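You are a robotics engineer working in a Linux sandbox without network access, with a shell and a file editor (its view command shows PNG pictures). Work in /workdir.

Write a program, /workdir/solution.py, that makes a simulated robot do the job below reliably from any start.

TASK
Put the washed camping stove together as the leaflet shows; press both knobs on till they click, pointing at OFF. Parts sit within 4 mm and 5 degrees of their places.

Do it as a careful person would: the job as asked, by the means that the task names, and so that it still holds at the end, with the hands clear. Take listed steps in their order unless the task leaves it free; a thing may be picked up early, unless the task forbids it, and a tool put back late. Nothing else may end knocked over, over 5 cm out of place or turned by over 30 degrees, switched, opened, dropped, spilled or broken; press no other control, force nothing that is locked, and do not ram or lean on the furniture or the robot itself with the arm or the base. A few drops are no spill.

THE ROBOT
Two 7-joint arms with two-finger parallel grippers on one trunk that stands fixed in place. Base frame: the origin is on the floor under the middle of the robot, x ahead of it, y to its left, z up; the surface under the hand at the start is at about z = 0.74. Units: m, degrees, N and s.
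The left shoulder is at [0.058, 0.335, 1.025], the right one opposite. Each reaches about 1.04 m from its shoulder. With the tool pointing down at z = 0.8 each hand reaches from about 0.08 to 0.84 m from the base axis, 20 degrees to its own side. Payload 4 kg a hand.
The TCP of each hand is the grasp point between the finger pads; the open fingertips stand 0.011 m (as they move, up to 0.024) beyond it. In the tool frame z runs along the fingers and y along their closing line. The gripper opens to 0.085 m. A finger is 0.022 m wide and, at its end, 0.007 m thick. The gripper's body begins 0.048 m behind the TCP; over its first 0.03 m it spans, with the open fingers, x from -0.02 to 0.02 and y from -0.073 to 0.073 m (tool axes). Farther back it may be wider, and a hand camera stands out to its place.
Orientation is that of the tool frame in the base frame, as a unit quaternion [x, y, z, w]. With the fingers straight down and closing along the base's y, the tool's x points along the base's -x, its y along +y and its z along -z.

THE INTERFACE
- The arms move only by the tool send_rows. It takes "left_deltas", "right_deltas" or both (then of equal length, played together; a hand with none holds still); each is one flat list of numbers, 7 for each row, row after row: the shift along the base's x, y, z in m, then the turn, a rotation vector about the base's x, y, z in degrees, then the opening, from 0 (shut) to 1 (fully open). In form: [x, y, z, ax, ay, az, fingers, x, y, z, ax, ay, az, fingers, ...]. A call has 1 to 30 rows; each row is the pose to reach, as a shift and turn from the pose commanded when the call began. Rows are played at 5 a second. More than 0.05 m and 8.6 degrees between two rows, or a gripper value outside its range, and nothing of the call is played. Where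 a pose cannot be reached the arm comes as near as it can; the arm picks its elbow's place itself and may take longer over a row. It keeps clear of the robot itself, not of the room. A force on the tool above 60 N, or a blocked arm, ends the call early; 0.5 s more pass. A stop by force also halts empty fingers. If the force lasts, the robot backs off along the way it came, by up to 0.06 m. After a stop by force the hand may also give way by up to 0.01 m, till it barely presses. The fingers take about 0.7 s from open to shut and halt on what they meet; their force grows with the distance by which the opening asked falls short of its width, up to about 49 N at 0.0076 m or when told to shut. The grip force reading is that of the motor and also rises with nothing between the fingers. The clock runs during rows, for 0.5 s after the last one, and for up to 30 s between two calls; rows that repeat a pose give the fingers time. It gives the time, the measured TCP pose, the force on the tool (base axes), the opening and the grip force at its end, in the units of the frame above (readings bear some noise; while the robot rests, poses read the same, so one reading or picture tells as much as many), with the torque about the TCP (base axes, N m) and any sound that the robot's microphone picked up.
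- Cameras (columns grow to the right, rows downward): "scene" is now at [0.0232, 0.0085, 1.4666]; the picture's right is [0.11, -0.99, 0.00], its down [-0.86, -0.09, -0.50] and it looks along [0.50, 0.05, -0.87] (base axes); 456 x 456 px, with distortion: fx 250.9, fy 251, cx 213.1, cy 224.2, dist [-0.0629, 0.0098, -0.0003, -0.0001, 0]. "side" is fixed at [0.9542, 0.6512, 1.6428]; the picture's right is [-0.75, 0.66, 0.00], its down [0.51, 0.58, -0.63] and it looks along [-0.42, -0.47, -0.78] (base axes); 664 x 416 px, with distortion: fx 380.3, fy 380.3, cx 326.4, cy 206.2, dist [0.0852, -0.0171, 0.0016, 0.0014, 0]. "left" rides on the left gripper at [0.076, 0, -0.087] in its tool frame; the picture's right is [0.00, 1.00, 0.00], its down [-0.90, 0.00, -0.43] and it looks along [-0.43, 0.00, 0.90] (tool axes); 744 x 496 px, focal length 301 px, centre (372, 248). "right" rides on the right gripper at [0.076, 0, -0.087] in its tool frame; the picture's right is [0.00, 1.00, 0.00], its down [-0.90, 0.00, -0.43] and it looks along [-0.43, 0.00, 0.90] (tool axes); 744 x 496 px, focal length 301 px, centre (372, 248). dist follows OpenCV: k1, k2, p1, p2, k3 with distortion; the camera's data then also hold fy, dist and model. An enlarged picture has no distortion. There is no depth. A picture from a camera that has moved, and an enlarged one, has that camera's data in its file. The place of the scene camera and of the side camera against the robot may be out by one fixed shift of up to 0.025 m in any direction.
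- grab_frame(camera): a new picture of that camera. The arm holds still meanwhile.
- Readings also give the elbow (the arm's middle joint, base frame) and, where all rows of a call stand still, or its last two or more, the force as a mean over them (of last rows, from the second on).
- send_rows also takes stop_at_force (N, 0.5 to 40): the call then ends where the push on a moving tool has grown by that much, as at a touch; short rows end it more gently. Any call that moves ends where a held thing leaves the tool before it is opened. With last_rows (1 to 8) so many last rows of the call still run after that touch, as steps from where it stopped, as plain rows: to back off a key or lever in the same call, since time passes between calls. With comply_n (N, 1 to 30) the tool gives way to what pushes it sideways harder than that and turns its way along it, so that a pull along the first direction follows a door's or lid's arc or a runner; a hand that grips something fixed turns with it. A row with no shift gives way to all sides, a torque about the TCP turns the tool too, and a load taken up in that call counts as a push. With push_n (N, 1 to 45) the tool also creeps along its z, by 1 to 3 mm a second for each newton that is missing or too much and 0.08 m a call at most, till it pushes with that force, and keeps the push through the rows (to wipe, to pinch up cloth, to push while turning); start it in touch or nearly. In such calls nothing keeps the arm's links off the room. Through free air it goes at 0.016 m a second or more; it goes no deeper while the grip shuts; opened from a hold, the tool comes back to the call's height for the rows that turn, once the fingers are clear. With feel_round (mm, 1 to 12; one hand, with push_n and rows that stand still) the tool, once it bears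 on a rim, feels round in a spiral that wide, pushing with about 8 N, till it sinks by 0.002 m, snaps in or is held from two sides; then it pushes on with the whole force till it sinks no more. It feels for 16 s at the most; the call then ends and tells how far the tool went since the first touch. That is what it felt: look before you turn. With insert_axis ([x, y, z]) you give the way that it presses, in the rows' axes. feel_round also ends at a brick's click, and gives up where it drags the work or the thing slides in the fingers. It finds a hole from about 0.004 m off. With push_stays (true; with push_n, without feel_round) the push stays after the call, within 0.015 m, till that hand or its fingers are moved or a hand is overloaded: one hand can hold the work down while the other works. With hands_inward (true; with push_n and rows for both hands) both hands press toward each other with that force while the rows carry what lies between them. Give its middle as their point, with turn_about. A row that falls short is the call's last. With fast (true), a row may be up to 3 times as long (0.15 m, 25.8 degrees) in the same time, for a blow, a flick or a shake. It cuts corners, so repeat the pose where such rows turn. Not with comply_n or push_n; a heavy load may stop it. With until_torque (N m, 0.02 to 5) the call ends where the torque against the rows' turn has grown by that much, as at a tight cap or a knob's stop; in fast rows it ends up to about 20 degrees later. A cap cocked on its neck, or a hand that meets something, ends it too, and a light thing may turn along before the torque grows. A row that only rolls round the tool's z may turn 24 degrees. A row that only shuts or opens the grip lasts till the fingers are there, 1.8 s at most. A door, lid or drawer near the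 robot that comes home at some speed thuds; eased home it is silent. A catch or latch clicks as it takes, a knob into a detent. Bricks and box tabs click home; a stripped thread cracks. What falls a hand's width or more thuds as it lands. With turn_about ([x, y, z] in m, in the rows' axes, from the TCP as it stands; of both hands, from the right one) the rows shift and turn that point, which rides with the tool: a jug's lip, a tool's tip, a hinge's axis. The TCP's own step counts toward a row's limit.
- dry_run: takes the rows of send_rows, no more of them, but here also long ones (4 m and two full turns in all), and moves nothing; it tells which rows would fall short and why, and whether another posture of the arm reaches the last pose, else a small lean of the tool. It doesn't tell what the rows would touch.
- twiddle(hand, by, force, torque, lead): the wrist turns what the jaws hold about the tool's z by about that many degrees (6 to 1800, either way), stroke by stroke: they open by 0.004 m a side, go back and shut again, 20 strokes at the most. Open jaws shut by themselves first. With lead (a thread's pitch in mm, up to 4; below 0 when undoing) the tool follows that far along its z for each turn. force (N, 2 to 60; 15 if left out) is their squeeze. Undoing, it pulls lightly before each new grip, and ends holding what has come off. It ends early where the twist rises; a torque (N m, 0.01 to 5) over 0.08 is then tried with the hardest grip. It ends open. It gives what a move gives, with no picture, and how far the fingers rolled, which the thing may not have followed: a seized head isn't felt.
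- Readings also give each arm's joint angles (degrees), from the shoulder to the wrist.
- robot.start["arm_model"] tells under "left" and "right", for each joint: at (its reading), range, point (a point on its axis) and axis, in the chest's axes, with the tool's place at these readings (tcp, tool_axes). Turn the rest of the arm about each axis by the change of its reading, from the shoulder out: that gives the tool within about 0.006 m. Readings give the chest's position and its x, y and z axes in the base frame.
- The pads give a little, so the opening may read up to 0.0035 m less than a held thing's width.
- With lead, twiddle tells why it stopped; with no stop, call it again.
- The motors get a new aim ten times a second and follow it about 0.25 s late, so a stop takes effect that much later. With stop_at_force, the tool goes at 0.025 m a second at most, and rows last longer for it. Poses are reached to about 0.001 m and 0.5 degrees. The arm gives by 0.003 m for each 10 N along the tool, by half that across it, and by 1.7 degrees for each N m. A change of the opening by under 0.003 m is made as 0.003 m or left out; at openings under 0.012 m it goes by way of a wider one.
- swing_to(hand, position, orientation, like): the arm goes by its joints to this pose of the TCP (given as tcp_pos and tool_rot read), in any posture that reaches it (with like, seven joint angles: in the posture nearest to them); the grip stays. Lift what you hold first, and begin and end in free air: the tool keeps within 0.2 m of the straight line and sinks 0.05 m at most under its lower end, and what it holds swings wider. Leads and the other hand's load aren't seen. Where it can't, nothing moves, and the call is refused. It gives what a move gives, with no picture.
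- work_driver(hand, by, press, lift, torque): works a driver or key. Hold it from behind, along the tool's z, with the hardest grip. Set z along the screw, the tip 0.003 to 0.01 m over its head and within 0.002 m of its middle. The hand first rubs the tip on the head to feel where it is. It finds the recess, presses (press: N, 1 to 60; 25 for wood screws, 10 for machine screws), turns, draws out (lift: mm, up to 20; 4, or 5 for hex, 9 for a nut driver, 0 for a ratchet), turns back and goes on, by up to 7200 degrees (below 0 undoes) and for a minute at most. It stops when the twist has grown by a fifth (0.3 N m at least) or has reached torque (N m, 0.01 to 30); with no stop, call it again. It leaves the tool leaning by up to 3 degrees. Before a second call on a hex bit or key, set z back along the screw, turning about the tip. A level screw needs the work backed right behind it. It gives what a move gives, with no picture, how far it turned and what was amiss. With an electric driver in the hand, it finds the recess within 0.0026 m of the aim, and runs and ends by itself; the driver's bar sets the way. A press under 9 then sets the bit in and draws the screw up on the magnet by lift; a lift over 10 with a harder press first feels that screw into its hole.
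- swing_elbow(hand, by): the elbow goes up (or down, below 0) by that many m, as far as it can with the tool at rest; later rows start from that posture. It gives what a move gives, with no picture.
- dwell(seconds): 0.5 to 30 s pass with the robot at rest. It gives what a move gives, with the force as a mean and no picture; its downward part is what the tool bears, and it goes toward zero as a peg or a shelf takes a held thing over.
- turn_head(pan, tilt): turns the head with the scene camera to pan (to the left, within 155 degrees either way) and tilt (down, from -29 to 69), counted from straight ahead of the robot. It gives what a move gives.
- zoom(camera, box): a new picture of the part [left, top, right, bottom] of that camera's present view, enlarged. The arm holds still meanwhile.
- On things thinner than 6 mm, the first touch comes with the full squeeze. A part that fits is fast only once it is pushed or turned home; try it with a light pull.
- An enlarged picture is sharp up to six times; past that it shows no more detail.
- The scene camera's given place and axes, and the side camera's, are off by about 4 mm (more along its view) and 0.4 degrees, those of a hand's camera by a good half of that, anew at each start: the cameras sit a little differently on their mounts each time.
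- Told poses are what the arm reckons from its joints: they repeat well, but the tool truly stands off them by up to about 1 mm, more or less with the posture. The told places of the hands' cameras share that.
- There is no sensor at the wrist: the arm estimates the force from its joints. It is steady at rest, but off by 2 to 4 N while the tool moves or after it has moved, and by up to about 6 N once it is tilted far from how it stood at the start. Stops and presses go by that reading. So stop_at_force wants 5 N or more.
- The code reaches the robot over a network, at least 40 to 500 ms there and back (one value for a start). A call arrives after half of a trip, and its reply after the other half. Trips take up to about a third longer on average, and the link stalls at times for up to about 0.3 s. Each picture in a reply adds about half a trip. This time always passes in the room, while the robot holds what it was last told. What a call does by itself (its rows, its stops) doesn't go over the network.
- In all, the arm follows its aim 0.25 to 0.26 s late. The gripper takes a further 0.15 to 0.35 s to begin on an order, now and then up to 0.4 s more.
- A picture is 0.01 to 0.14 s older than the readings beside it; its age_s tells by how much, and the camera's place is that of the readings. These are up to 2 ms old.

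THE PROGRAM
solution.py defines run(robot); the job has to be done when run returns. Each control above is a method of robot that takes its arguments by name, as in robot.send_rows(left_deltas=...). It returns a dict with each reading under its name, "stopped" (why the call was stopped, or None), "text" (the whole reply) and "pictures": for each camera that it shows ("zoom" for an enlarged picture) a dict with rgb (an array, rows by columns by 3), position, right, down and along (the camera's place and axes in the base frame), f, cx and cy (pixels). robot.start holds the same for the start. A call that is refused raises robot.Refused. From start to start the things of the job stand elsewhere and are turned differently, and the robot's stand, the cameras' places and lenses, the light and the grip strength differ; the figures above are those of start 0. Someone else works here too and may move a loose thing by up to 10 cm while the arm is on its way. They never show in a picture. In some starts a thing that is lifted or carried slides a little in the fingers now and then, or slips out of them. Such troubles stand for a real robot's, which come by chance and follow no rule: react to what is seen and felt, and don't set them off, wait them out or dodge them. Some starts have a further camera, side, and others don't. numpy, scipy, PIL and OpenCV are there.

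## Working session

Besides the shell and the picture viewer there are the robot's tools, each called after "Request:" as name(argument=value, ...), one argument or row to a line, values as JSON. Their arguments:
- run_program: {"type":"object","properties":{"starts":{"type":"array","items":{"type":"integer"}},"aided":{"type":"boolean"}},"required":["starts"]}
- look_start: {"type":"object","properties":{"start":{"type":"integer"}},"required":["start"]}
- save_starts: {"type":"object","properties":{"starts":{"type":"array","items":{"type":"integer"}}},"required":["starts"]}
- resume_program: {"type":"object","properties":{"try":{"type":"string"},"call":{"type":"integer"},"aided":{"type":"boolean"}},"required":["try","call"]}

Start 0 reads:
clock: 0.0
left_tcp_pos: [0.4926, 0.2301, 1.0256]
left_tool_rot: [-0.003, 1.0, -0.001, 0.0]
left_force: [0.0, 0.0, 0.0]
left_torque: [0.0, 0.0, 0.0]
left_grip_width: 0.0853
left_finger_force: 0.1
left_joint angles: [-18.0, 26.6, -47.6, 85.0, 19.7, 77.1, 148.7]
left_elbow: [0.2332, 0.394, 1.403]
right_tcp_pos: [0.4304, -0.1623, 1.0721]
right_tool_rot: [0.0, 1.0, 0.0, 0.001]
right_force: [0.0, 0.0, 0.0]
right_torque: [0.0, 0.0, 0.0]
right_grip_width: 0.0853
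right_finger_force: 0.0
right_joint angles: [-9.4, 18.8, -46.9, 85.3, 13.7, 81.7, 142.2]
right_elbow: [0.188, -0.3589, 1.4251]
chest position: [-0.0002, 0.0, 1.0247]
chest axes: [[1.0, -0.0002, 0.0], [0.0002, 1.0, 0.0], [0.0, 0.0, 1.0]]
head pan, tilt: [6.1, 60.0]
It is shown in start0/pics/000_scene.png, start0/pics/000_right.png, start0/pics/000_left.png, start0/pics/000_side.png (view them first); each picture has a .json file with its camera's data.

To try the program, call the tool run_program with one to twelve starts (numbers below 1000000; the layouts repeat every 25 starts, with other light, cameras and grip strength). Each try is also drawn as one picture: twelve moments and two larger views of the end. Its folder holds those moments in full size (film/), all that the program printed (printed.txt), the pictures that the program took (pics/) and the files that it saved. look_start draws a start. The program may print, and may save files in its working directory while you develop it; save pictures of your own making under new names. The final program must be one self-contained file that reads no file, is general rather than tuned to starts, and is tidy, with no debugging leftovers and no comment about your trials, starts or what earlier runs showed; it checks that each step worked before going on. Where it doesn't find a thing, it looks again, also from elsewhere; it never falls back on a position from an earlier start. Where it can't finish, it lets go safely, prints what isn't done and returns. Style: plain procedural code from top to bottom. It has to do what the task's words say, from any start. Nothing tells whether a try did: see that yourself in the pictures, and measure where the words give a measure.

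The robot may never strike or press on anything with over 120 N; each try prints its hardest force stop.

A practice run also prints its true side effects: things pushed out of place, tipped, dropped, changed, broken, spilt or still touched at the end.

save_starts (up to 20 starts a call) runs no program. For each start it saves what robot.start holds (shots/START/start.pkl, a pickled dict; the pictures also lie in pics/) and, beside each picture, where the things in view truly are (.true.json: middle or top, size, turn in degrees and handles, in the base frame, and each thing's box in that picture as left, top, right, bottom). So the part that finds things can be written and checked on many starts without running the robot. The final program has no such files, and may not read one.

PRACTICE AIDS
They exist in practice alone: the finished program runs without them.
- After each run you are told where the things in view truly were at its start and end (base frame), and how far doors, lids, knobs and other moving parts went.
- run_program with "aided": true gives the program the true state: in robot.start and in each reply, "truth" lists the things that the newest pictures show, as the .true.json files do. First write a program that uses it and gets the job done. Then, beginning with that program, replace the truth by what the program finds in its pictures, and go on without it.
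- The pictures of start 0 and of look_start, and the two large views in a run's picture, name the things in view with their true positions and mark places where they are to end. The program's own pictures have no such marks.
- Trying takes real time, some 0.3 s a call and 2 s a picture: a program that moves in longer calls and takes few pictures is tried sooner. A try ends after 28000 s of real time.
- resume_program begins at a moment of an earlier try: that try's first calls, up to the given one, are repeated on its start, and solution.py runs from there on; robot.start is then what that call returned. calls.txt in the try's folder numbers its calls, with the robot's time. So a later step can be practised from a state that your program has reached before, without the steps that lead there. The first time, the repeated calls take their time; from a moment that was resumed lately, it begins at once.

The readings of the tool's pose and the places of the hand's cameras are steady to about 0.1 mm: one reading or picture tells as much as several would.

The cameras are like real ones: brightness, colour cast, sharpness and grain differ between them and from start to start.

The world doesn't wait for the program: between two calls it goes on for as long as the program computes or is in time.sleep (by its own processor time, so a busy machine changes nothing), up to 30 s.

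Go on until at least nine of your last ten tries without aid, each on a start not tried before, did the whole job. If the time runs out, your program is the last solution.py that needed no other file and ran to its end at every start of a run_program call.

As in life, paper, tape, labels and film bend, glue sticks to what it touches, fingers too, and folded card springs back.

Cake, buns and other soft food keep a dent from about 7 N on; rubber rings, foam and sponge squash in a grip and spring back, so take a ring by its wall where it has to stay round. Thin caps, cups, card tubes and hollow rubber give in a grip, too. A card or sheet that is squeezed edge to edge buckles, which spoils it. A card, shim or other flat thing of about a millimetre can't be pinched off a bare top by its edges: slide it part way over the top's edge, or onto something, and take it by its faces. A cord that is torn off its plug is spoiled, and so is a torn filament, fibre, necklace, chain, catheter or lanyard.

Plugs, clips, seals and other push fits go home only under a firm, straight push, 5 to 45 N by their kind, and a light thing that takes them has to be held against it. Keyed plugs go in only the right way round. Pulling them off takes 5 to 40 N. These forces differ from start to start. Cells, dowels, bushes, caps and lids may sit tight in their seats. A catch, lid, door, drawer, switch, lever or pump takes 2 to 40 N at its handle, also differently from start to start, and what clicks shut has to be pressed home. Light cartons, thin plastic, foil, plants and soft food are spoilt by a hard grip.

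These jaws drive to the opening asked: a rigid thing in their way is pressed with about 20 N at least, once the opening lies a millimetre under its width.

```bash
cd /workdir; ls -laR . | head -50; cat start0/pics/*.json; nproc; free -g; python3 -V
```

```text
.:
total 16
drwxr-xr-x  4 agent agent 4096 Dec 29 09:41 .
drwxr-xr-x 22 root  root  4096 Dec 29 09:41 ..
drwxr-xr-x  2 agent agent 4096 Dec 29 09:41 pics
drwxr-xr-x  3 agent agent 4096 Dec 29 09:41 start0

./pics:
total 8
drwxr-xr-x 2 agent agent 4096 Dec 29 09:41 .
drwxr-xr-x 4 agent agent 4096 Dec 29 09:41 ..

./start0:
total 12
drwxr-xr-x 3 agent agent 4096 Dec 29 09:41 .
drwxr-xr-x 4 agent agent 4096 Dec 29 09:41 ..
drwxr-xr-x 2 agent agent 4096 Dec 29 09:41 pics

./start0/pics:
total 1768
drwxr-xr-x 2 agent agent   4096 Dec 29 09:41 .
drwxr-xr-x 3 agent agent   4096 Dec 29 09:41 ..
-rw-r--r-- 1 agent agent    194 Jan  1  1970 000_left.json
-rw-r--r-- 1 agent agent 438801 Jan  1  1970 000_left.png
-rw-r--r-- 1 agent agent    196 Jan  1  1970 000_right.json
-rw-r--r-- 1 agent agent 573875 Jan  1  1970 000_right.png
-rw-r--r-- 1 agent agent    278 Jan  1  1970 000_scene.json
-rw-r--r-- 1 agent agent 294274 Jan  1  1970 000_scene.png
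-rw-r--r-- 1 agent agent    274 Jan  1  1970 000_side.json
-rw-r--r-- 1 agent agent 469822 Jan  1  1970 000_side.png
{"position": [0.4169, 0.2306, 1.1123], "right": [-0.0062, 1.0, -0.0007], "down": [0.903, 0.0058, 0.4296], "along": [0.4296, 0.0021, -0.903], "f": 300.9, "cx": 372.0, "cy": 248.0, "age_s": 0.053}{"position": [0.3543, -0.1626, 1.1586], "right": [-0.0012, 1.0, 0.0018], "down": [0.9021, 0.0003, 0.4315], "along": [0.4315, 0.0022, -0.9021], "f": 300.9, "cx": 372.0, "cy": 248.0, "age_s": 0.025}{"position": [0.0232, 0.0085, 1.4666], "right": [0.1069, -0.9943, 0.0], "down": [-0.8612, -0.0926, -0.4997], "along": [0.4969, 0.0534, -0.8662], "f": 250.9, "cx": 213.1, "cy": 224.2, "fy": 251.0, "dist": [-0.0629, 0.0098, -0.0003, -0.0001, 0], "model": "radial", "age_s": 0.044}{"position": [0.9542, 0.6512, 1.6428], "right": [-0.75, 0.6615, 0.0], "down": [0.5149, 0.5838, -0.6278], "along": [-0.4153, -0.4708, -0.7784], "f": 380.3, "cx": 326.4, "cy": 206.2, "fy": 380.3, "dist": [0.0852, -0.0171, 0.0016, 0.0014, 0], "model": "radial", "age_s": 0.025}2
               total        used        free      shared  buff/cache   available
Mem:               3           0           3           0           0           3
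Swap:              0           0           0
Python 3.13.15
```

View /workdir/start0/pics/000_scene.png

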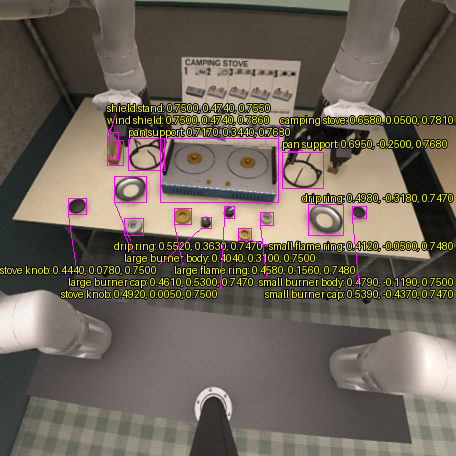

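View /workdir/start0/pics/000_right.png

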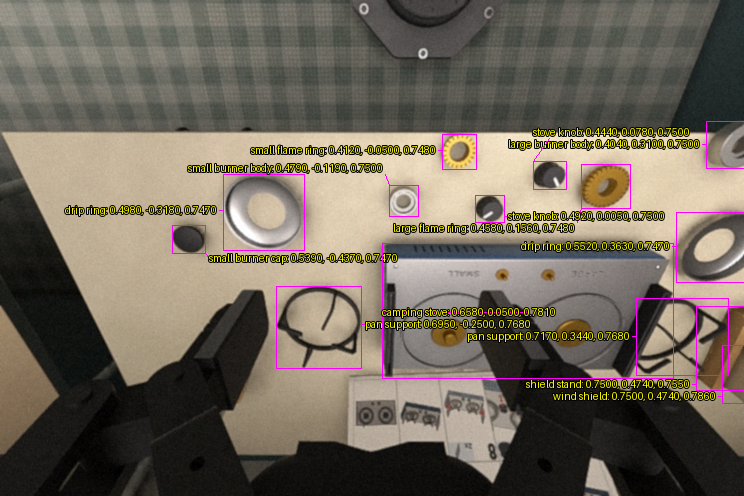

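View /workdir/start0/pics/000_left.png

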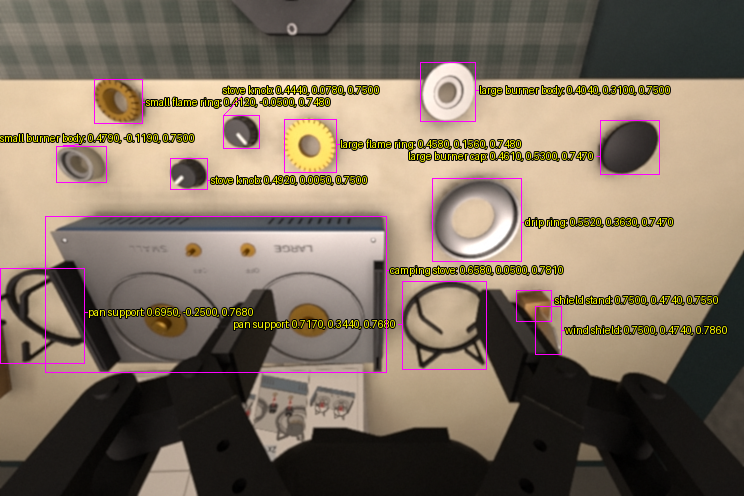

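View /workdir/start0/pics/000_side.png

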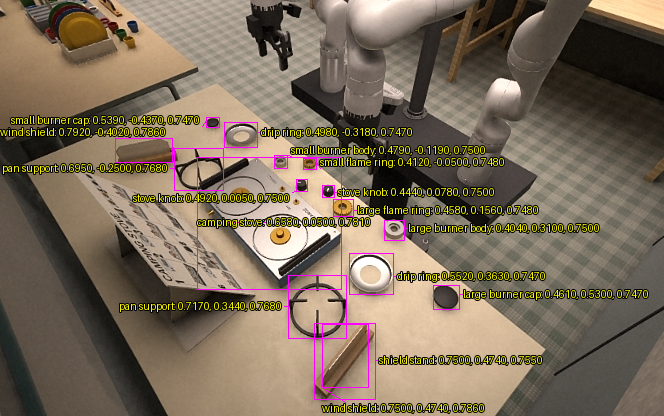

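Request:
save_starts(
  starts=[0,1,2,3,4,5,6,7,8,9,10,11,12,13,14,15,16,17,18,19],
)

```text
shots/0: start.pkl, pics/000_scene.true.json, pics/000_right.true.json, pics/000_left.true.json, pics/000_side.true.json
shots/1: start.pkl, pics/000_scene.true.json, pics/000_right.true.json, pics/000_left.true.json, pics/000_side.true.json
shots/2: start.pkl, pics/000_scene.true.json, pics/000_right.true.json, pics/000_left.true.json, pics/000_side.true.json
shots/3: start.pkl, pics/000_scene.true.json, pics/000_right.true.json, pics/000_left.true.json, pics/000_side.true.json
shots/4: start.pkl, pics/000_scene.true.json, pics/000_right.true.json, pics/000_left.true.json, pics/000_side.true.json
shots/5: start.pkl, pics/000_scene.true.json, pics/000_right.true.json, pics/000_left.true.json, pics/000_side.true.json
shots/6: start.pkl, pics/000_scene.true.json, pics/000_right.true.json, pics/000_left.true.json, pics/000_side.true.json
shots/7: start.pkl, pics/000_scene.true.json, pics/000_right.true.json, pics/000_left.true.json, pics/000_side.true.json
shots/8: start.pkl, pics/000_scene.true.json, pics/000_right.true.json, pics/000_left.true.json, pics/000_side.true.json
shots/9: start.pkl, pics/000_scene.true.json, pics/000_right.true.json, pics/000_left.true.json, pics/000_side.true.json
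shots/10: start.pkl, pics/000_scene.true.json, pics/000_right.true.json, pics/000_left.true.json, pics/000_side.true.json
shots/11: start.pkl, pics/000_scene.true.json, pics/000_right.true.json, pics/000_left.true.json, pics/000_side.true.json
shots/12: start.pkl, pics/000_scene.true.json, pics/000_right.true.json, pics/000_left.true.json, pics/000_side.true.json
shots/13: start.pkl, pics/000_scene.true.json, pics/000_right.true.json, pics/000_left.true.json, pics/000_side.true.json
shots/14: start.pkl, pics/000_scene.true.json, pics/000_right.true.json, pics/000_left.true.json, pics/000_side.true.json
shots/15: start.pkl, pics/000_scene.true.json, pics/000_right.true.json, pics/000_left.true.json, pics/000_side.true.json
shots/16: start.pkl, pics/000_scene.true.json, pics/000_right.true.json, pics/000_left.true.json, pics/000_side.true.json
shots/17: start.pkl, pics/000_scene.true.json, pics/000_right.true.json, pics/000_left.true.json, pics/000_side.true.json
shots/18: start.pkl, pics/000_scene.true.json, pics/000_right.true.json, pics/000_left.true.json, pics/000_side.true.json
shots/19: start.pkl, pics/000_scene.true.json, pics/000_right.true.json, pics/000_left.true.json, pics/000_side.true.json
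```

```bash
cd /workdir; ls -R shots | head -40; pip list 2>/dev/null
```

```text
shots:
0
1
10
11
12
13
14
15
16
17
18
19
2
3
4
5
6
7
8
9

shots/0:
pics
start.pkl

shots/0/pics:
000_left.json
000_left.png
000_left.true.json
000_right.json
000_right.png
000_right.true.json
000_scene.json
000_scene.png
000_scene.true.json
000_side.json
000_side.png
000_side.true.json
```

Request:
save_starts(
  starts=[20,21,22,23,24,25,26,27,28,29,30,31,32,33,34,35,36,37,38,39],
)

```text
shots/20: start.pkl, pics/000_scene.true.json, pics/000_right.true.json, pics/000_left.true.json, pics/000_side.true.json
shots/21: start.pkl, pics/000_scene.true.json, pics/000_right.true.json, pics/000_left.true.json, pics/000_side.true.json
shots/22: start.pkl, pics/000_scene.true.json, pics/000_right.true.json, pics/000_left.true.json, pics/000_side.true.json
shots/23: start.pkl, pics/000_scene.true.json, pics/000_right.true.json, pics/000_left.true.json, pics/000_side.true.json
shots/24: start.pkl, pics/000_scene.true.json, pics/000_right.true.json, pics/000_left.true.json, pics/000_side.true.json
shots/25: start.pkl, pics/000_scene.true.json, pics/000_right.true.json, pics/000_left.true.json, pics/000_side.true.json
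shots/26: start.pkl, pics/000_scene.true.json, pics/000_right.true.json, pics/000_left.true.json, pics/000_side.true.json
shots/27: start.pkl, pics/000_scene.true.json, pics/000_right.true.json, pics/000_left.true.json, pics/000_side.true.json
shots/28: start.pkl, pics/000_scene.true.json, pics/000_right.true.json, pics/000_left.true.json, pics/000_side.true.json
shots/29: start.pkl, pics/000_scene.true.json, pics/000_right.true.json, pics/000_left.true.json, pics/000_side.true.json
shots/30: start.pkl, pics/000_scene.true.json, pics/000_right.true.json, pics/000_left.true.json, pics/000_side.true.json
shots/31: start.pkl, pics/000_scene.true.json, pics/000_right.true.json, pics/000_left.true.json, pics/000_side.true.json
shots/32: start.pkl, pics/000_scene.true.json, pics/000_right.true.json, pics/000_left.true.json, pics/000_side.true.json
shots/33: start.pkl, pics/000_scene.true.json, pics/000_right.true.json, pics/000_left.true.json, pics/000_side.true.json
shots/34: start.pkl, pics/000_scene.true.json, pics/000_right.true.json, pics/000_left.true.json, pics/000_side.true.json
shots/35: start.pkl, pics/000_scene.true.json, pics/000_right.true.json, pics/000_left.true.json, pics/000_side.true.json
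shots/36: start.pkl, pics/000_scene.true.json, pics/000_right.true.json, pics/000_left.true.json, pics/000_side.true.json
shots/37: start.pkl, pics/000_scene.true.json, pics/000_right.true.json, pics/000_left.true.json, pics/000_side.true.json
shots/38: start.pkl, pics/000_scene.true.json, pics/000_right.true.json, pics/000_left.true.json, pics/000_side.true.json
shots/39: start.pkl, pics/000_scene.true.json, pics/000_right.true.json, pics/000_left.true.json, pics/000_side.true.json
```

```bash
cd /workdir; cat > solution.py <<'E'
import numpy as np, cv2, pickle
def save(n,p):
    cv2.imwrite(n+'.png',p['rgb'][:,:,::-1])
def run(robot):
    r=robot.zoom(camera='scene',box=[175,50,305,120]); print(r['text']); save('leaf',r['pictures']['zoom'])
    print({k:(v if k!='rgb' else v.shape) for k,v in r['pictures']['zoom'].items()})
    r=robot.zoom(camera='scene',box=[175,50,245,120]); save('leafa',r['pictures']['zoom'])
    r=robot.zoom(camera='scene',box=[235,50,305,120]); save('leafb',r['pictures']['zoom'])
    r=robot.zoom(camera='scene',box=[150,125,290,215]); save('stove',r['pictures']['zoom'])
    r=robot.zoom(camera='side',box=[190,150,345,295]); save('stove2',r['pictures']['zoom'])
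    r=robot.zoom(camera='side',box=[280,265,390,405]); save('ps',r['pictures']['zoom'])
    r=robot.zoom(camera='left',box=[40,200,400,400]); save('stove3',r['pictures']['zoom'])
    print({k:(v if k!='rgb' else v.shape) for k,v in r['pictures']['zoom'].items()})
    r=robot.zoom(camera='right',box=[340,370,620,496]); save('leafc',r['pictures']['zoom'])
    r=robot.send_rows(left_deltas=[0,0,0.01,0,0,0,1]); print(r['text'], r.keys(), r['pictures'].keys())
E
python3 - <<'E'
import cv2,numpy as np
ims=[cv2.imread(f'/workdir/shots/{i}/pics/000_scene.png') for i in range(12)]
ims=[cv2.resize(i,(456,456)) for i in ims]
cv2.imwrite('/workdir/m.png',np.vstack([np.hstack(ims[i*4:i*4+4]) for i in range(3)]))
E
```

```text
(no output)
```

Request:
run_program(
  starts=[0],
  aided=true,
)

```text
start 0: the program ran to its end; ended at 4 s after 9 calls; force stops 0; side effects: none; picture: runs/003_start0/film.png
truly, at the start (base frame, m): drip ring middle [0.552, 0.363, 0.747], turned -95.0 degrees; large burner body middle [0.404, 0.31, 0.75], turned 148.0 degrees; large flame ring middle [0.458, 0.156, 0.748], turned -81.0 degrees; large burner cap middle [0.461, 0.53, 0.747], turned -128.0 degrees; pan support middle [0.717, 0.344, 0.768], turned -176.0 degrees; wind shield middle [0.75, 0.474, 0.786], turned -82.0 degrees; drip ring middle [0.498, -0.318, 0.747], turned -3.0 degrees; small burner body middle [0.479, -0.119, 0.75], turned -24.0 degrees; small flame ring middle [0.412, -0.05, 0.748], turned -4.0 degrees; small burner cap middle [0.539, -0.437, 0.747], turned 28.0 degrees; pan support middle [0.695, -0.25, 0.768], turned -70.0 degrees; wind shield middle [0.792, -0.402, 0.786], turned -112.0 degrees; stove knob middle [0.444, 0.078,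 0.75], turned -54.0 degrees; stove knob middle [0.492, 0.005, 0.75], turned -142.0 degrees; camping stove middle [0.658, 0.05, 0.781], turned -90.0 degrees; shield stand middle [0.75, 0.474, 0.755], turned -82.0 degrees
truly, at the end (base frame, m): drip ring middle [0.552, 0.363, 0.747], turned -95.0 degrees; large burner body middle [0.404, 0.31, 0.75], turned 148.0 degrees; large flame ring middle [0.458, 0.156, 0.748], turned -81.0 degrees; large burner cap middle [0.461, 0.53, 0.747], turned -128.0 degrees; pan support middle [0.717, 0.344, 0.768], turned -176.0 degrees; wind shield middle [0.75, 0.474, 0.786], turned -82.0 degrees; drip ring middle [0.498, -0.318, 0.747], turned -3.0 degrees; small burner body middle [0.479, -0.119, 0.75], turned -24.0 degrees; small flame ring middle [0.412, -0.05, 0.748], turned -4.0 degrees; small burner cap middle [0.539, -0.437, 0.747], turned 28.0 degrees; pan support middle [0.695, -0.25, 0.768], turned -70.0 degrees; wind shield middle [0.792, -0.402, 0.786], turned -112.0 degrees; stove knob middle [0.444, 0.078, 0.75], turned -54.0 degrees; stove knob middle [0.492, 0.005, 0.75], turned -142.0 degrees; camping stove middle [0.658, 0.05, 0.781], turned -90.0 degrees
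3.38 times; it has an f, cx and cy of its own
{'position': array([0.0232, 0.0085, 1.4666]), 'right': array([ 0.1071, -0.9942,  0.    ]), 'down': array([-0.8612, -0.0928, -0.4997]), 'along': array([ 0.4969,  0.0535, -0.8662]), 'f': 848.7, 'cx': 132.9, 'cy': 711.8, 'age_s': 0.046, 'rgb': (456, 456, 3)}
{'position': array([0.4169, 0.2307, 1.1123]), 'right': array([-6.4e-03,  1.0e+00, -7.0e-04]), 'down': array([0.903 , 0.006 , 0.4296]), 'along': array([ 0.4296,  0.0021, -0.903 ]), 'f': 621.9, 'cx': 686.1, 'cy': 140.5, 'age_s': 0.037, 'rgb': (496, 744, 3)}
clock: 4.0
left_tcp_pos: [0.4926, 0.2302, 1.0355]
left_tool_rot: [-0.003, 1.0, -0.001, 0.0]
left_force: [-0.4, 1.1, -0.5]
left_torque: [0.03, -0.1, 0.0]
left_grip_width: 0.0853
left_finger_force: 0.0
left_joint angles: [-18.1, 26.2, -47.8, 83.7, 19.4, 78.6, 149.1]
left_elbow: [0.2298, 0.393, 1.404]
right_tcp_pos: [0.4304, -0.1623, 1.0721]
right_tool_rot: [0.0, 1.0, 0.0, 0.001]
right_force: [0.0, -0.2, 0.1]
right_torque: [0.02, 0.0, 0.0]
right_grip_width: 0.0853
right_finger_force: 0.0
right_joint angles: [-9.5, 18.8, -46.9, 85.3, 13.7, 81.7, 142.2]
right_elbow: [0.188, -0.3589, 1.4251]
left joints allow a turn about the tool's z of: [60.0, -350.0]
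chest position: [-0.0002, 0.0, 1.0247]
chest axes: [[1.0, 0.0, 0.0], [0.0, 1.0, 0.0], [0.0, 0.0, 1.0]]
head pan, tilt: [6.1, 60.0] dict_keys(['stopped', 'text', 'clock', 'left_tcp_pos', 'left_tool_rot', 'left_force', 'left_torque', 'left_grip_width', 'left_finger_force', 'left_joint angles', 'left_elbow', 'right_tcp_pos', 'right_tool_rot', 'right_force', 'right_torque', 'right_grip_width', 'right_finger_force', 'right_joint angles', 'right_elbow', "left joints allow a turn about the tool's z of", 'chest position', 'chest axes', 'head pan, tilt', 'truth', 'pictures']) dict_keys([])
```

View /workdir/m.png

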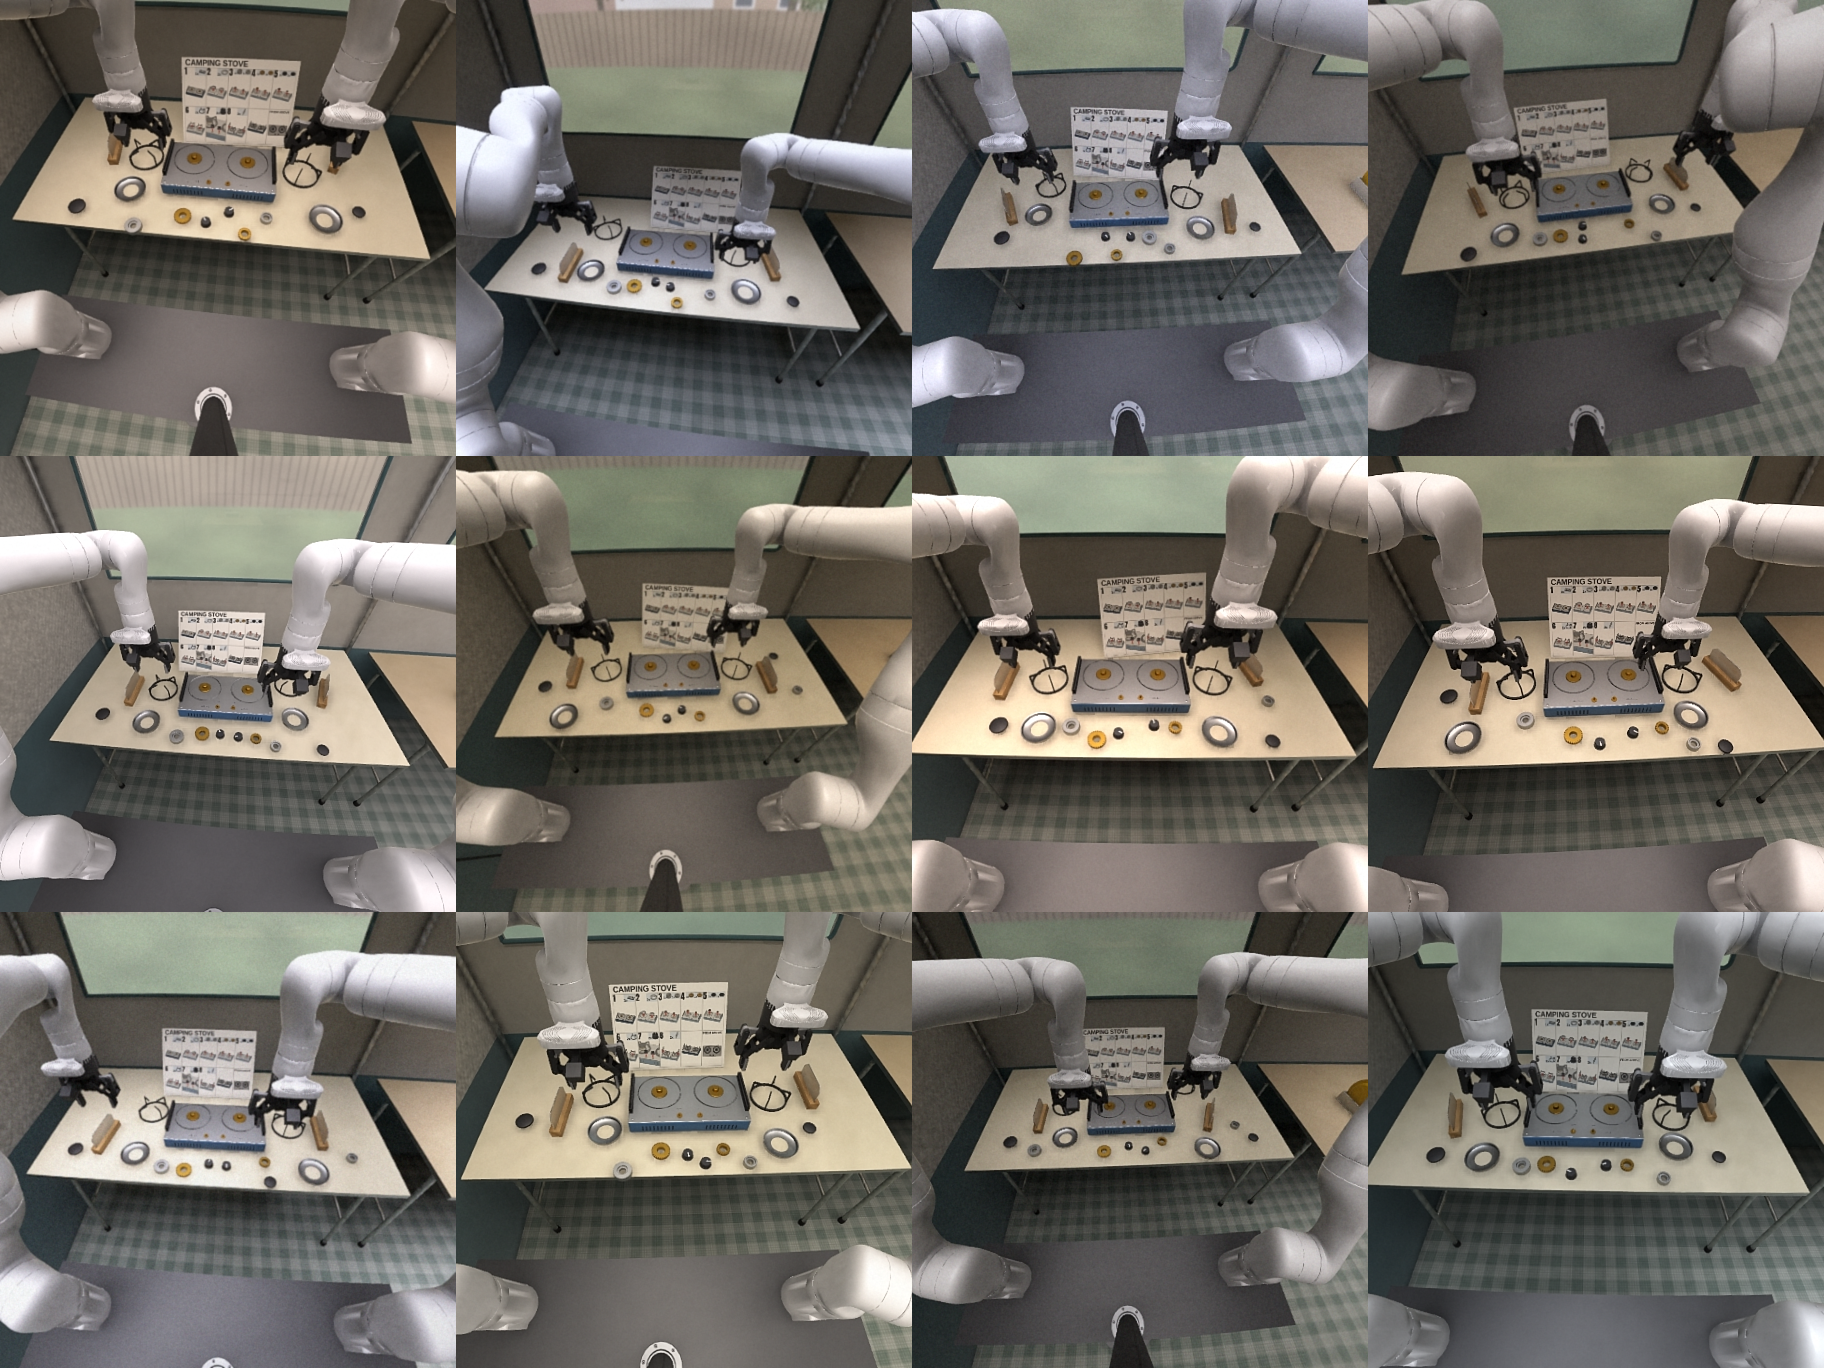

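```bash
cd /workdir; ls -R runs/003_start0; cat runs/003_start0/calls.txt; cd runs/003_start0; python3 - <<'E'
import cv2,numpy as np
a=np.hstack([cv2.imread('leafa.png'),cv2.imread('leafb.png')])
cv2.imwrite('/workdir/m.png',cv2.resize(a,None,fx=1.6,fy=1.6,interpolation=cv2.INTER_CUBIC))
E
```

```text
runs/003_start0:
calls.txt
film
film.png
leaf.png
leafa.png
leafb.png
leafc.png
pics
printed.txt
ps.png
solution.py
stove.png
stove2.png
stove3.png

runs/003_start0/film:
00_0s.png
01_0s.png
02_0s.png
03_0s.png
04_0s.png
05_0s.png
06_4s.png
07_4s.png
08_4s.png
09_4s.png
10_4s.png
11_4s.png

runs/003_start0/pics:
000_left.json
000_left.png
000_right.json
000_right.png
000_scene.json
000_scene.png
000_side.json
000_side.png
001_zoom.json
001_zoom.png
002_zoom.json
002_zoom.png
003_zoom.json
003_zoom.png
004_zoom.json
004_zoom.png
005_zoom.json
005_zoom.png
006_zoom.json
006_zoom.png
007_zoom.json
007_zoom.png
008_zoom.json
008_zoom.png
1 0.2 s zoom
2 0.5 s zoom
3 0.9 s zoom
4 1.3 s zoom
5 1.7 s zoom
6 2.1 s zoom
7 2.5 s zoom
8 2.9 s zoom
9 4.0 s send_rows
```

View /workdir/m.png

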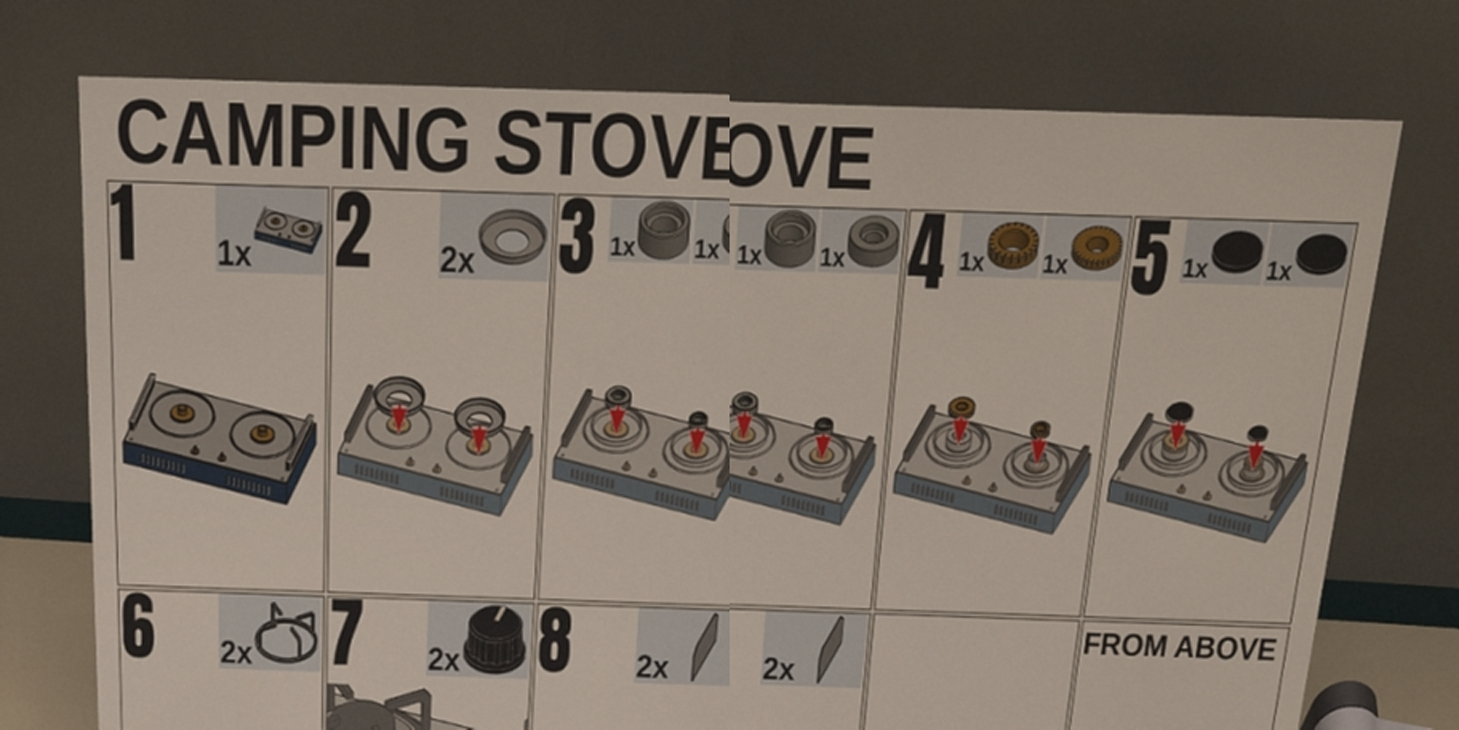

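```bash
cd /workdir/runs/003_start0; python3 - <<'E'
import cv2,numpy as np
a=[cv2.imread(n+'.png') for n in ['stove','stove2','ps','stove3']]
print([x.shape for x in a])
C=np.zeros((1000,1450,3),np.uint8)
C[:456,:456]=a[0];C[:416,700:700+664]=a[1];C[500:916,:664]=a[2];C[500:996,700:700+744]=a[3]
cv2.imwrite('/workdir/m.png',C)
E
cd /workdir; cat > lib0.py <<'E'
import numpy as np, cv2, pickle
from scipy.spatial.transform import Rotation as Rot
def save(n,p):
    cv2.imwrite(n+'.png',p['rgb'][:,:,::-1])
def down(yaw=0,pitch=0,roll=0):
    return Rot.from_euler('z',yaw,degrees=True)*Rot.from_euler('y',pitch,degrees=True)*Rot.from_euler('x',roll,degrees=True)*Rot.from_quat([0,1,0,0])
class S: pass
def init(robot):
    S.robot=robot; S.last=robot.start
    S.pos={h:np.array(robot.start[h+'_tcp_pos']) for h in ('left','right')}
    S.rot={h:Rot.from_quat(robot.start[h+'_tool_rot']) for h in ('left','right')}
    S.grip={h:min(1,robot.start[h+'_grip_width']/0.085) for h in ('left','right')}
def move(h,pos=None,rot=None,grip=None,step=0.04,astep=8,hold=0,**kw):
    pos=S.pos[h] if pos is None else np.array(pos,float)
    rot=S.rot[h] if rot is None else rot
    if grip is not None: S.grip[h]=grip
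    while True:
        d=pos-S.pos[h]; rv=(rot*S.rot[h].inv()).as_rotvec(degrees=True)
        n=int(max(1,np.ceil(np.linalg.norm(d)/step),np.ceil(np.linalg.norm(rv)/astep)))
        m=min(n,30-hold)
        rows=[]
        for i in list(range(1,m+1))+[m]*hold: rows+=list(d*i/n)+list(rv*i/n)+[S.grip[h]]
        r=S.robot.send_rows(**{h+'_deltas':[float(x) for x in rows]},**kw); S.last=r
        if r['stopped']:
            print('STOP',r['stopped']); S.pos[h]=np.array(r[h+'_tcp_pos']); S.rot[h]=Rot.from_quat(r[h+'_tool_rot']); return r
        S.pos[h]=S.pos[h]+d*m/n; S.rot[h]=Rot.from_rotvec(rv*m/n,degrees=True)*S.rot[h]
        if m==n: return r
def proj(p,X):
    X=np.asarray(X,float)-p['position']
    z=X@p['along']
    return np.stack([p['cx']+p['f']*(X@p['right'])/z,p['cy']+p['f']*(X@p['down'])/z],-1)
def grab(c): return S.robot.grab_frame(camera=c)['pictures'][c]
def zoomat(c,p,X,rad):
    u=proj(p,X); r=rad*p['f']/((np.array(X)-p['position'])@p['along'])
    H,W=p['rgb'].shape[:2]
    box=[max(0,u[0]-r*W/H),max(0,u[1]-r),min(W,u[0]+r*W/H),min(H,u[1]+r)]
    return S.robot.zoom(camera=c,box=[int(round(b)) for b in box])['pictures']['zoom']
E
cat lib0.py > solution.py; cat >> solution.py <<'E'
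def run(robot):
    init(robot)
    for i,b in enumerate([[180,100,225,145],[215,100,260,145],[255,100,300,145]]):
        r=robot.zoom(camera='scene',box=b); save('leaf%d'%i,r['pictures']['zoom'])
    r=move('left',[0.60,0.05,1.0],down(0,-25)); print(r['text'])
    p=grab('left'); save('l1',p)
    for i,b in enumerate([[250,150,500,320],[250,250,400,350],[350,250,500,350]]):
        r=robot.zoom(camera='left',box=b); save('lz%d'%i,r['pictures']['zoom'])
    r=move('left',[0.62,0.15,0.93],down(0,0)); print(r['text'])
    p=grab('left'); save('l2',p)
    save('l2a',zoomat('left',p,[0.67,0.14,0.8],0.05))
    save('l2b',zoomat('left',p,[0.58,0.08,0.8],0.03))
    save('l2c',zoomat('left',p,[0.66,0.24,0.81],0.08))
E
```

```text
[(456, 456, 3), (415, 664, 3), (415, 664, 3), (496, 744, 3)]Traceback (most recent call last):
  File "<stdin>", line 5, in <module>
ValueError: could not broadcast input array from shape (415,664,3) into shape (416,664,3)
```

View /workdir/m.png

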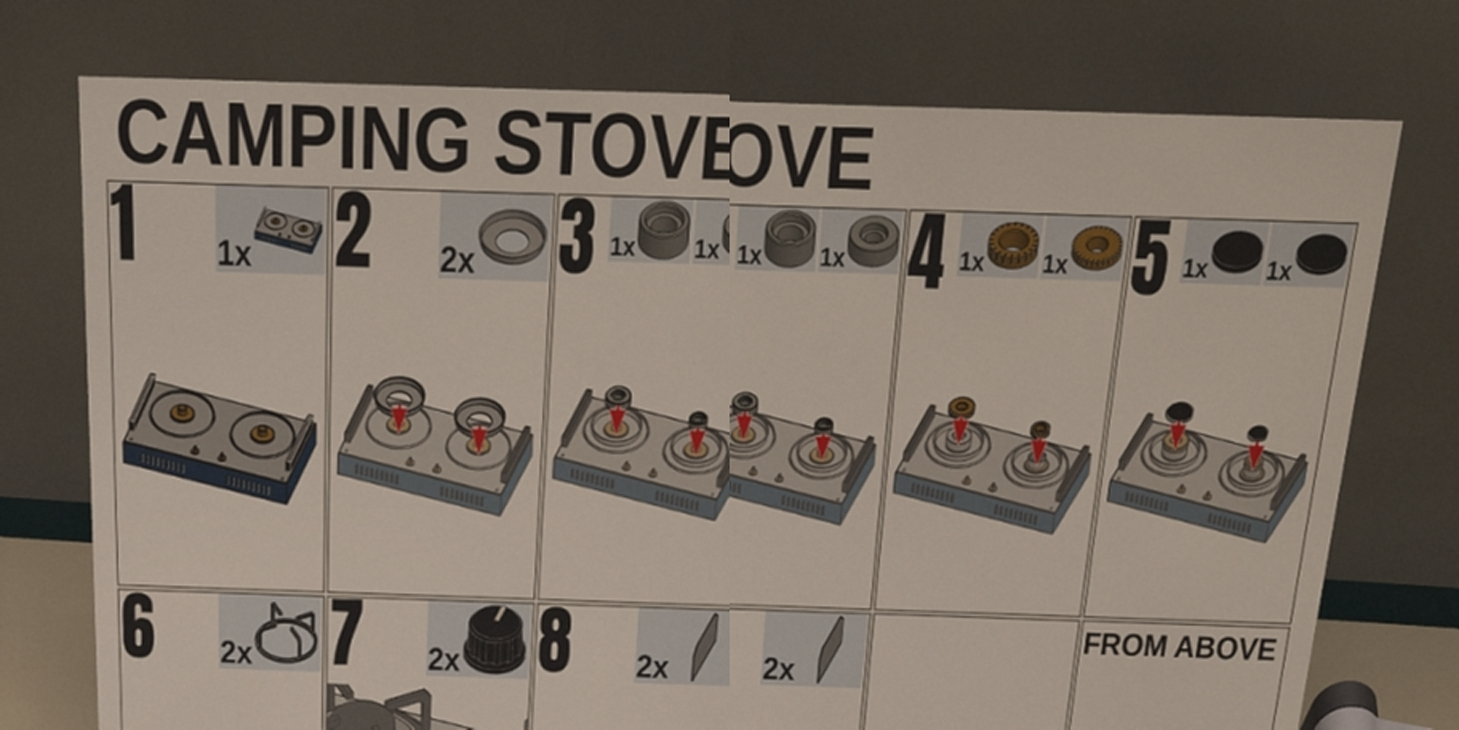

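Request:
run_program(
  starts=[0],
  aided=true,
)

```text
start 0: the program ran to its end; ended at 8 s after 13 calls; force stops 0; side effects: none; picture: runs/004_start0/film.png
truly, at the start (base frame, m): drip ring middle [0.552, 0.363, 0.747], turned -95.0 degrees; large burner body middle [0.404, 0.31, 0.75], turned 148.0 degrees; large flame ring middle [0.458, 0.156, 0.748], turned -81.0 degrees; large burner cap middle [0.461, 0.53, 0.747], turned -128.0 degrees; pan support middle [0.717, 0.344, 0.768], turned -176.0 degrees; wind shield middle [0.75, 0.474, 0.786], turned -82.0 degrees; drip ring middle [0.498, -0.318, 0.747], turned -3.0 degrees; small burner body middle [0.479, -0.119, 0.75], turned -24.0 degrees; small flame ring middle [0.412, -0.05, 0.748], turned -4.0 degrees; small burner cap middle [0.539, -0.437, 0.747], turned 28.0 degrees; pan support middle [0.695, -0.25, 0.768], turned -70.0 degrees; wind shield middle [0.792, -0.402, 0.786], turned -112.0 degrees; stove knob middle [0.444, 0.078, 0.75], turned -54.0 degrees; stove knob middle [0.492, 0.005, 0.75], turned -142.0 degrees; camping stove middle [0.658, 0.05, 0.781], turned -90.0 degrees; shield stand middle [0.75, 0.474, 0.755], turned -82.0 degrees
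truly, at the end (base frame, m): drip ring middle [0.552, 0.363, 0.747], turned -95.0 degrees; large burner body middle [0.404, 0.31, 0.75], turned 148.0 degrees; large flame ring middle [0.458, 0.156, 0.748], turned -81.0 degrees; large burner cap middle [0.461, 0.53, 0.747], turned -128.0 degrees; pan support middle [0.717, 0.344, 0.768], turned -176.0 degrees; wind shield middle [0.75, 0.474, 0.786], turned -82.0 degrees; drip ring middle [0.498, -0.318, 0.747], turned -3.0 degrees; small burner body middle [0.479, -0.119, 0.75], turned -24.0 degrees; small flame ring middle [0.412, -0.05, 0.748], turned -4.0 degrees; small burner cap middle [0.539, -0.437, 0.747], turned 28.0 degrees; pan support middle [0.695, -0.25, 0.768], turned -70.0 degrees; wind shield middle [0.792, -0.402, 0.786], turned -112.0 degrees; stove knob middle [0.444, 0.078, 0.75], turned -54.0 degrees; stove knob middle [0.492, 0.005, 0.75], turned -142.0 degrees; camping stove middle [0.658, 0.05, 0.781], turned -90.0 degrees; stove leaflet middle [0.916, 0.008, 0.873], turned -87.0 degrees
clock: 3.1
left_tcp_pos: [0.6001, 0.0492, 1.0002]
left_tool_rot: [0.0, 0.977, 0.0, 0.215]
left_force: [-3.3, 0.3, -0.3]
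left_torque: [0.05, -0.26, -0.01]
left_grip_width: 0.0853
left_finger_force: 0.0
left_joint angles: [12.5, 33.8, -37.0, 81.0, 43.4, 57.9, 119.0]
left_elbow: [0.287, 0.286, 1.3761]
right_tcp_pos: [0.4304, -0.1624, 1.072]
right_tool_rot: [0.0, 1.0, 0.0, 0.001]
right_force: [-0.2, -0.6, -0.2]
right_torque: [0.1, 0.06, -0.08]
right_grip_width: 0.0853
right_finger_force: 0.0
right_joint angles: [-9.4, 18.8, -46.9, 85.3, 13.7, 81.8, 142.2]
right_elbow: [0.188, -0.3589, 1.4251]
left joints allow a turn about the tool's z of: [60.0, -360.0]
chest position: [-0.0002, 0.0, 1.0247]
chest axes: [[1.0, -0.0001, 0.0], [0.0001, 1.0, 0.0], [0.0, 0.0, 1.0]]
head pan, tilt: [6.1, 60.0]
clock: 6.2
left_tcp_pos: [0.6197, 0.15, 0.93]
left_tool_rot: [0.001, 1.0, -0.003, 0.001]
left_force: [-1.0, -0.3, 1.4]
left_torque: [0.13, -0.17, 0.0]
left_grip_width: 0.0853
left_finger_force: 0.1
left_joint angles: [-0.5, 49.1, -41.2, 63.2, 30.4, 77.4, 143.7]
left_elbow: [0.3751, 0.3399, 1.3031]
right_tcp_pos: [0.4303, -0.1623, 1.0722]
right_tool_rot: [0.0, 1.0, 0.0, 0.001]
right_force: [-0.4, -0.4, -0.4]
right_torque: [0.06, 0.0, -0.05]
right_grip_width: 0.0853
right_finger_force: 0.1
right_joint angles: [-9.5, 18.7, -46.9, 85.4, 13.7, 81.7, 142.2]
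right_elbow: [0.188, -0.3589, 1.4251]
left joints allow a turn about the tool's z of: [40.0, -360.0]
chest position: [-0.0002, 0.0, 1.0247]
chest axes: [[1.0, 0.0, 0.0], [0.0, 1.0, 0.0], [0.0, 0.0, 1.0]]
head pan, tilt: [6.1, 60.0]
```

```bash
cd /workdir; cat > mont.py <<'E'
#!/usr/bin/env python3
import sys,cv2,numpy as np,os
def mont(files,cols=2,scale=1.0,out='/workdir/m.png',gain=1.0,gamma=1.0):
    ims=[]
    for f in files:
        im=cv2.imread(f) if isinstance(f,str) else f
        if im is None: print('missing',f); continue
        if im.ndim==2: im=cv2.cvtColor(im,cv2.COLOR_GRAY2BGR)
        im=cv2.resize(im,None,fx=scale,fy=scale,interpolation=cv2.INTER_AREA if scale<1 else cv2.INTER_CUBIC)
        if gamma!=1: im=(255*(im/255.)**gamma).astype(np.uint8)
        if isinstance(f,str): cv2.putText(im,os.path.basename(f)[:-4],(3,14),0,0.5,(0,255,0),1)
        ims.append(im)
    H=max(i.shape[0] for i in ims);W=max(i.shape[1] for i in ims)
    rows=(len(ims)+cols-1)//cols
    C=np.zeros((rows*H,cols*W,3),np.uint8)
    for k,i in enumerate(ims): C[k//cols*H:k//cols*H+i.shape[0],k%cols*W:k%cols*W+i.shape[1]]=i
    cv2.imwrite(out,C)
if __name__=='__main__':
    mont(sys.argv[4:],int(sys.argv[1]),float(sys.argv[2]),gamma=float(sys.argv[3]))
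E
chmod +x mont.py; cd runs/004_start0; ../../mont.py 3 1.2 0.8 leaf0.png leaf1.png leaf2.png; cp ../../m.png ../../m1.png; ../../mont.py 2 1 0.8 l1.png lz0.png l2.png l2a.png l2b.png l2c.png
```

```text
(no output)
```

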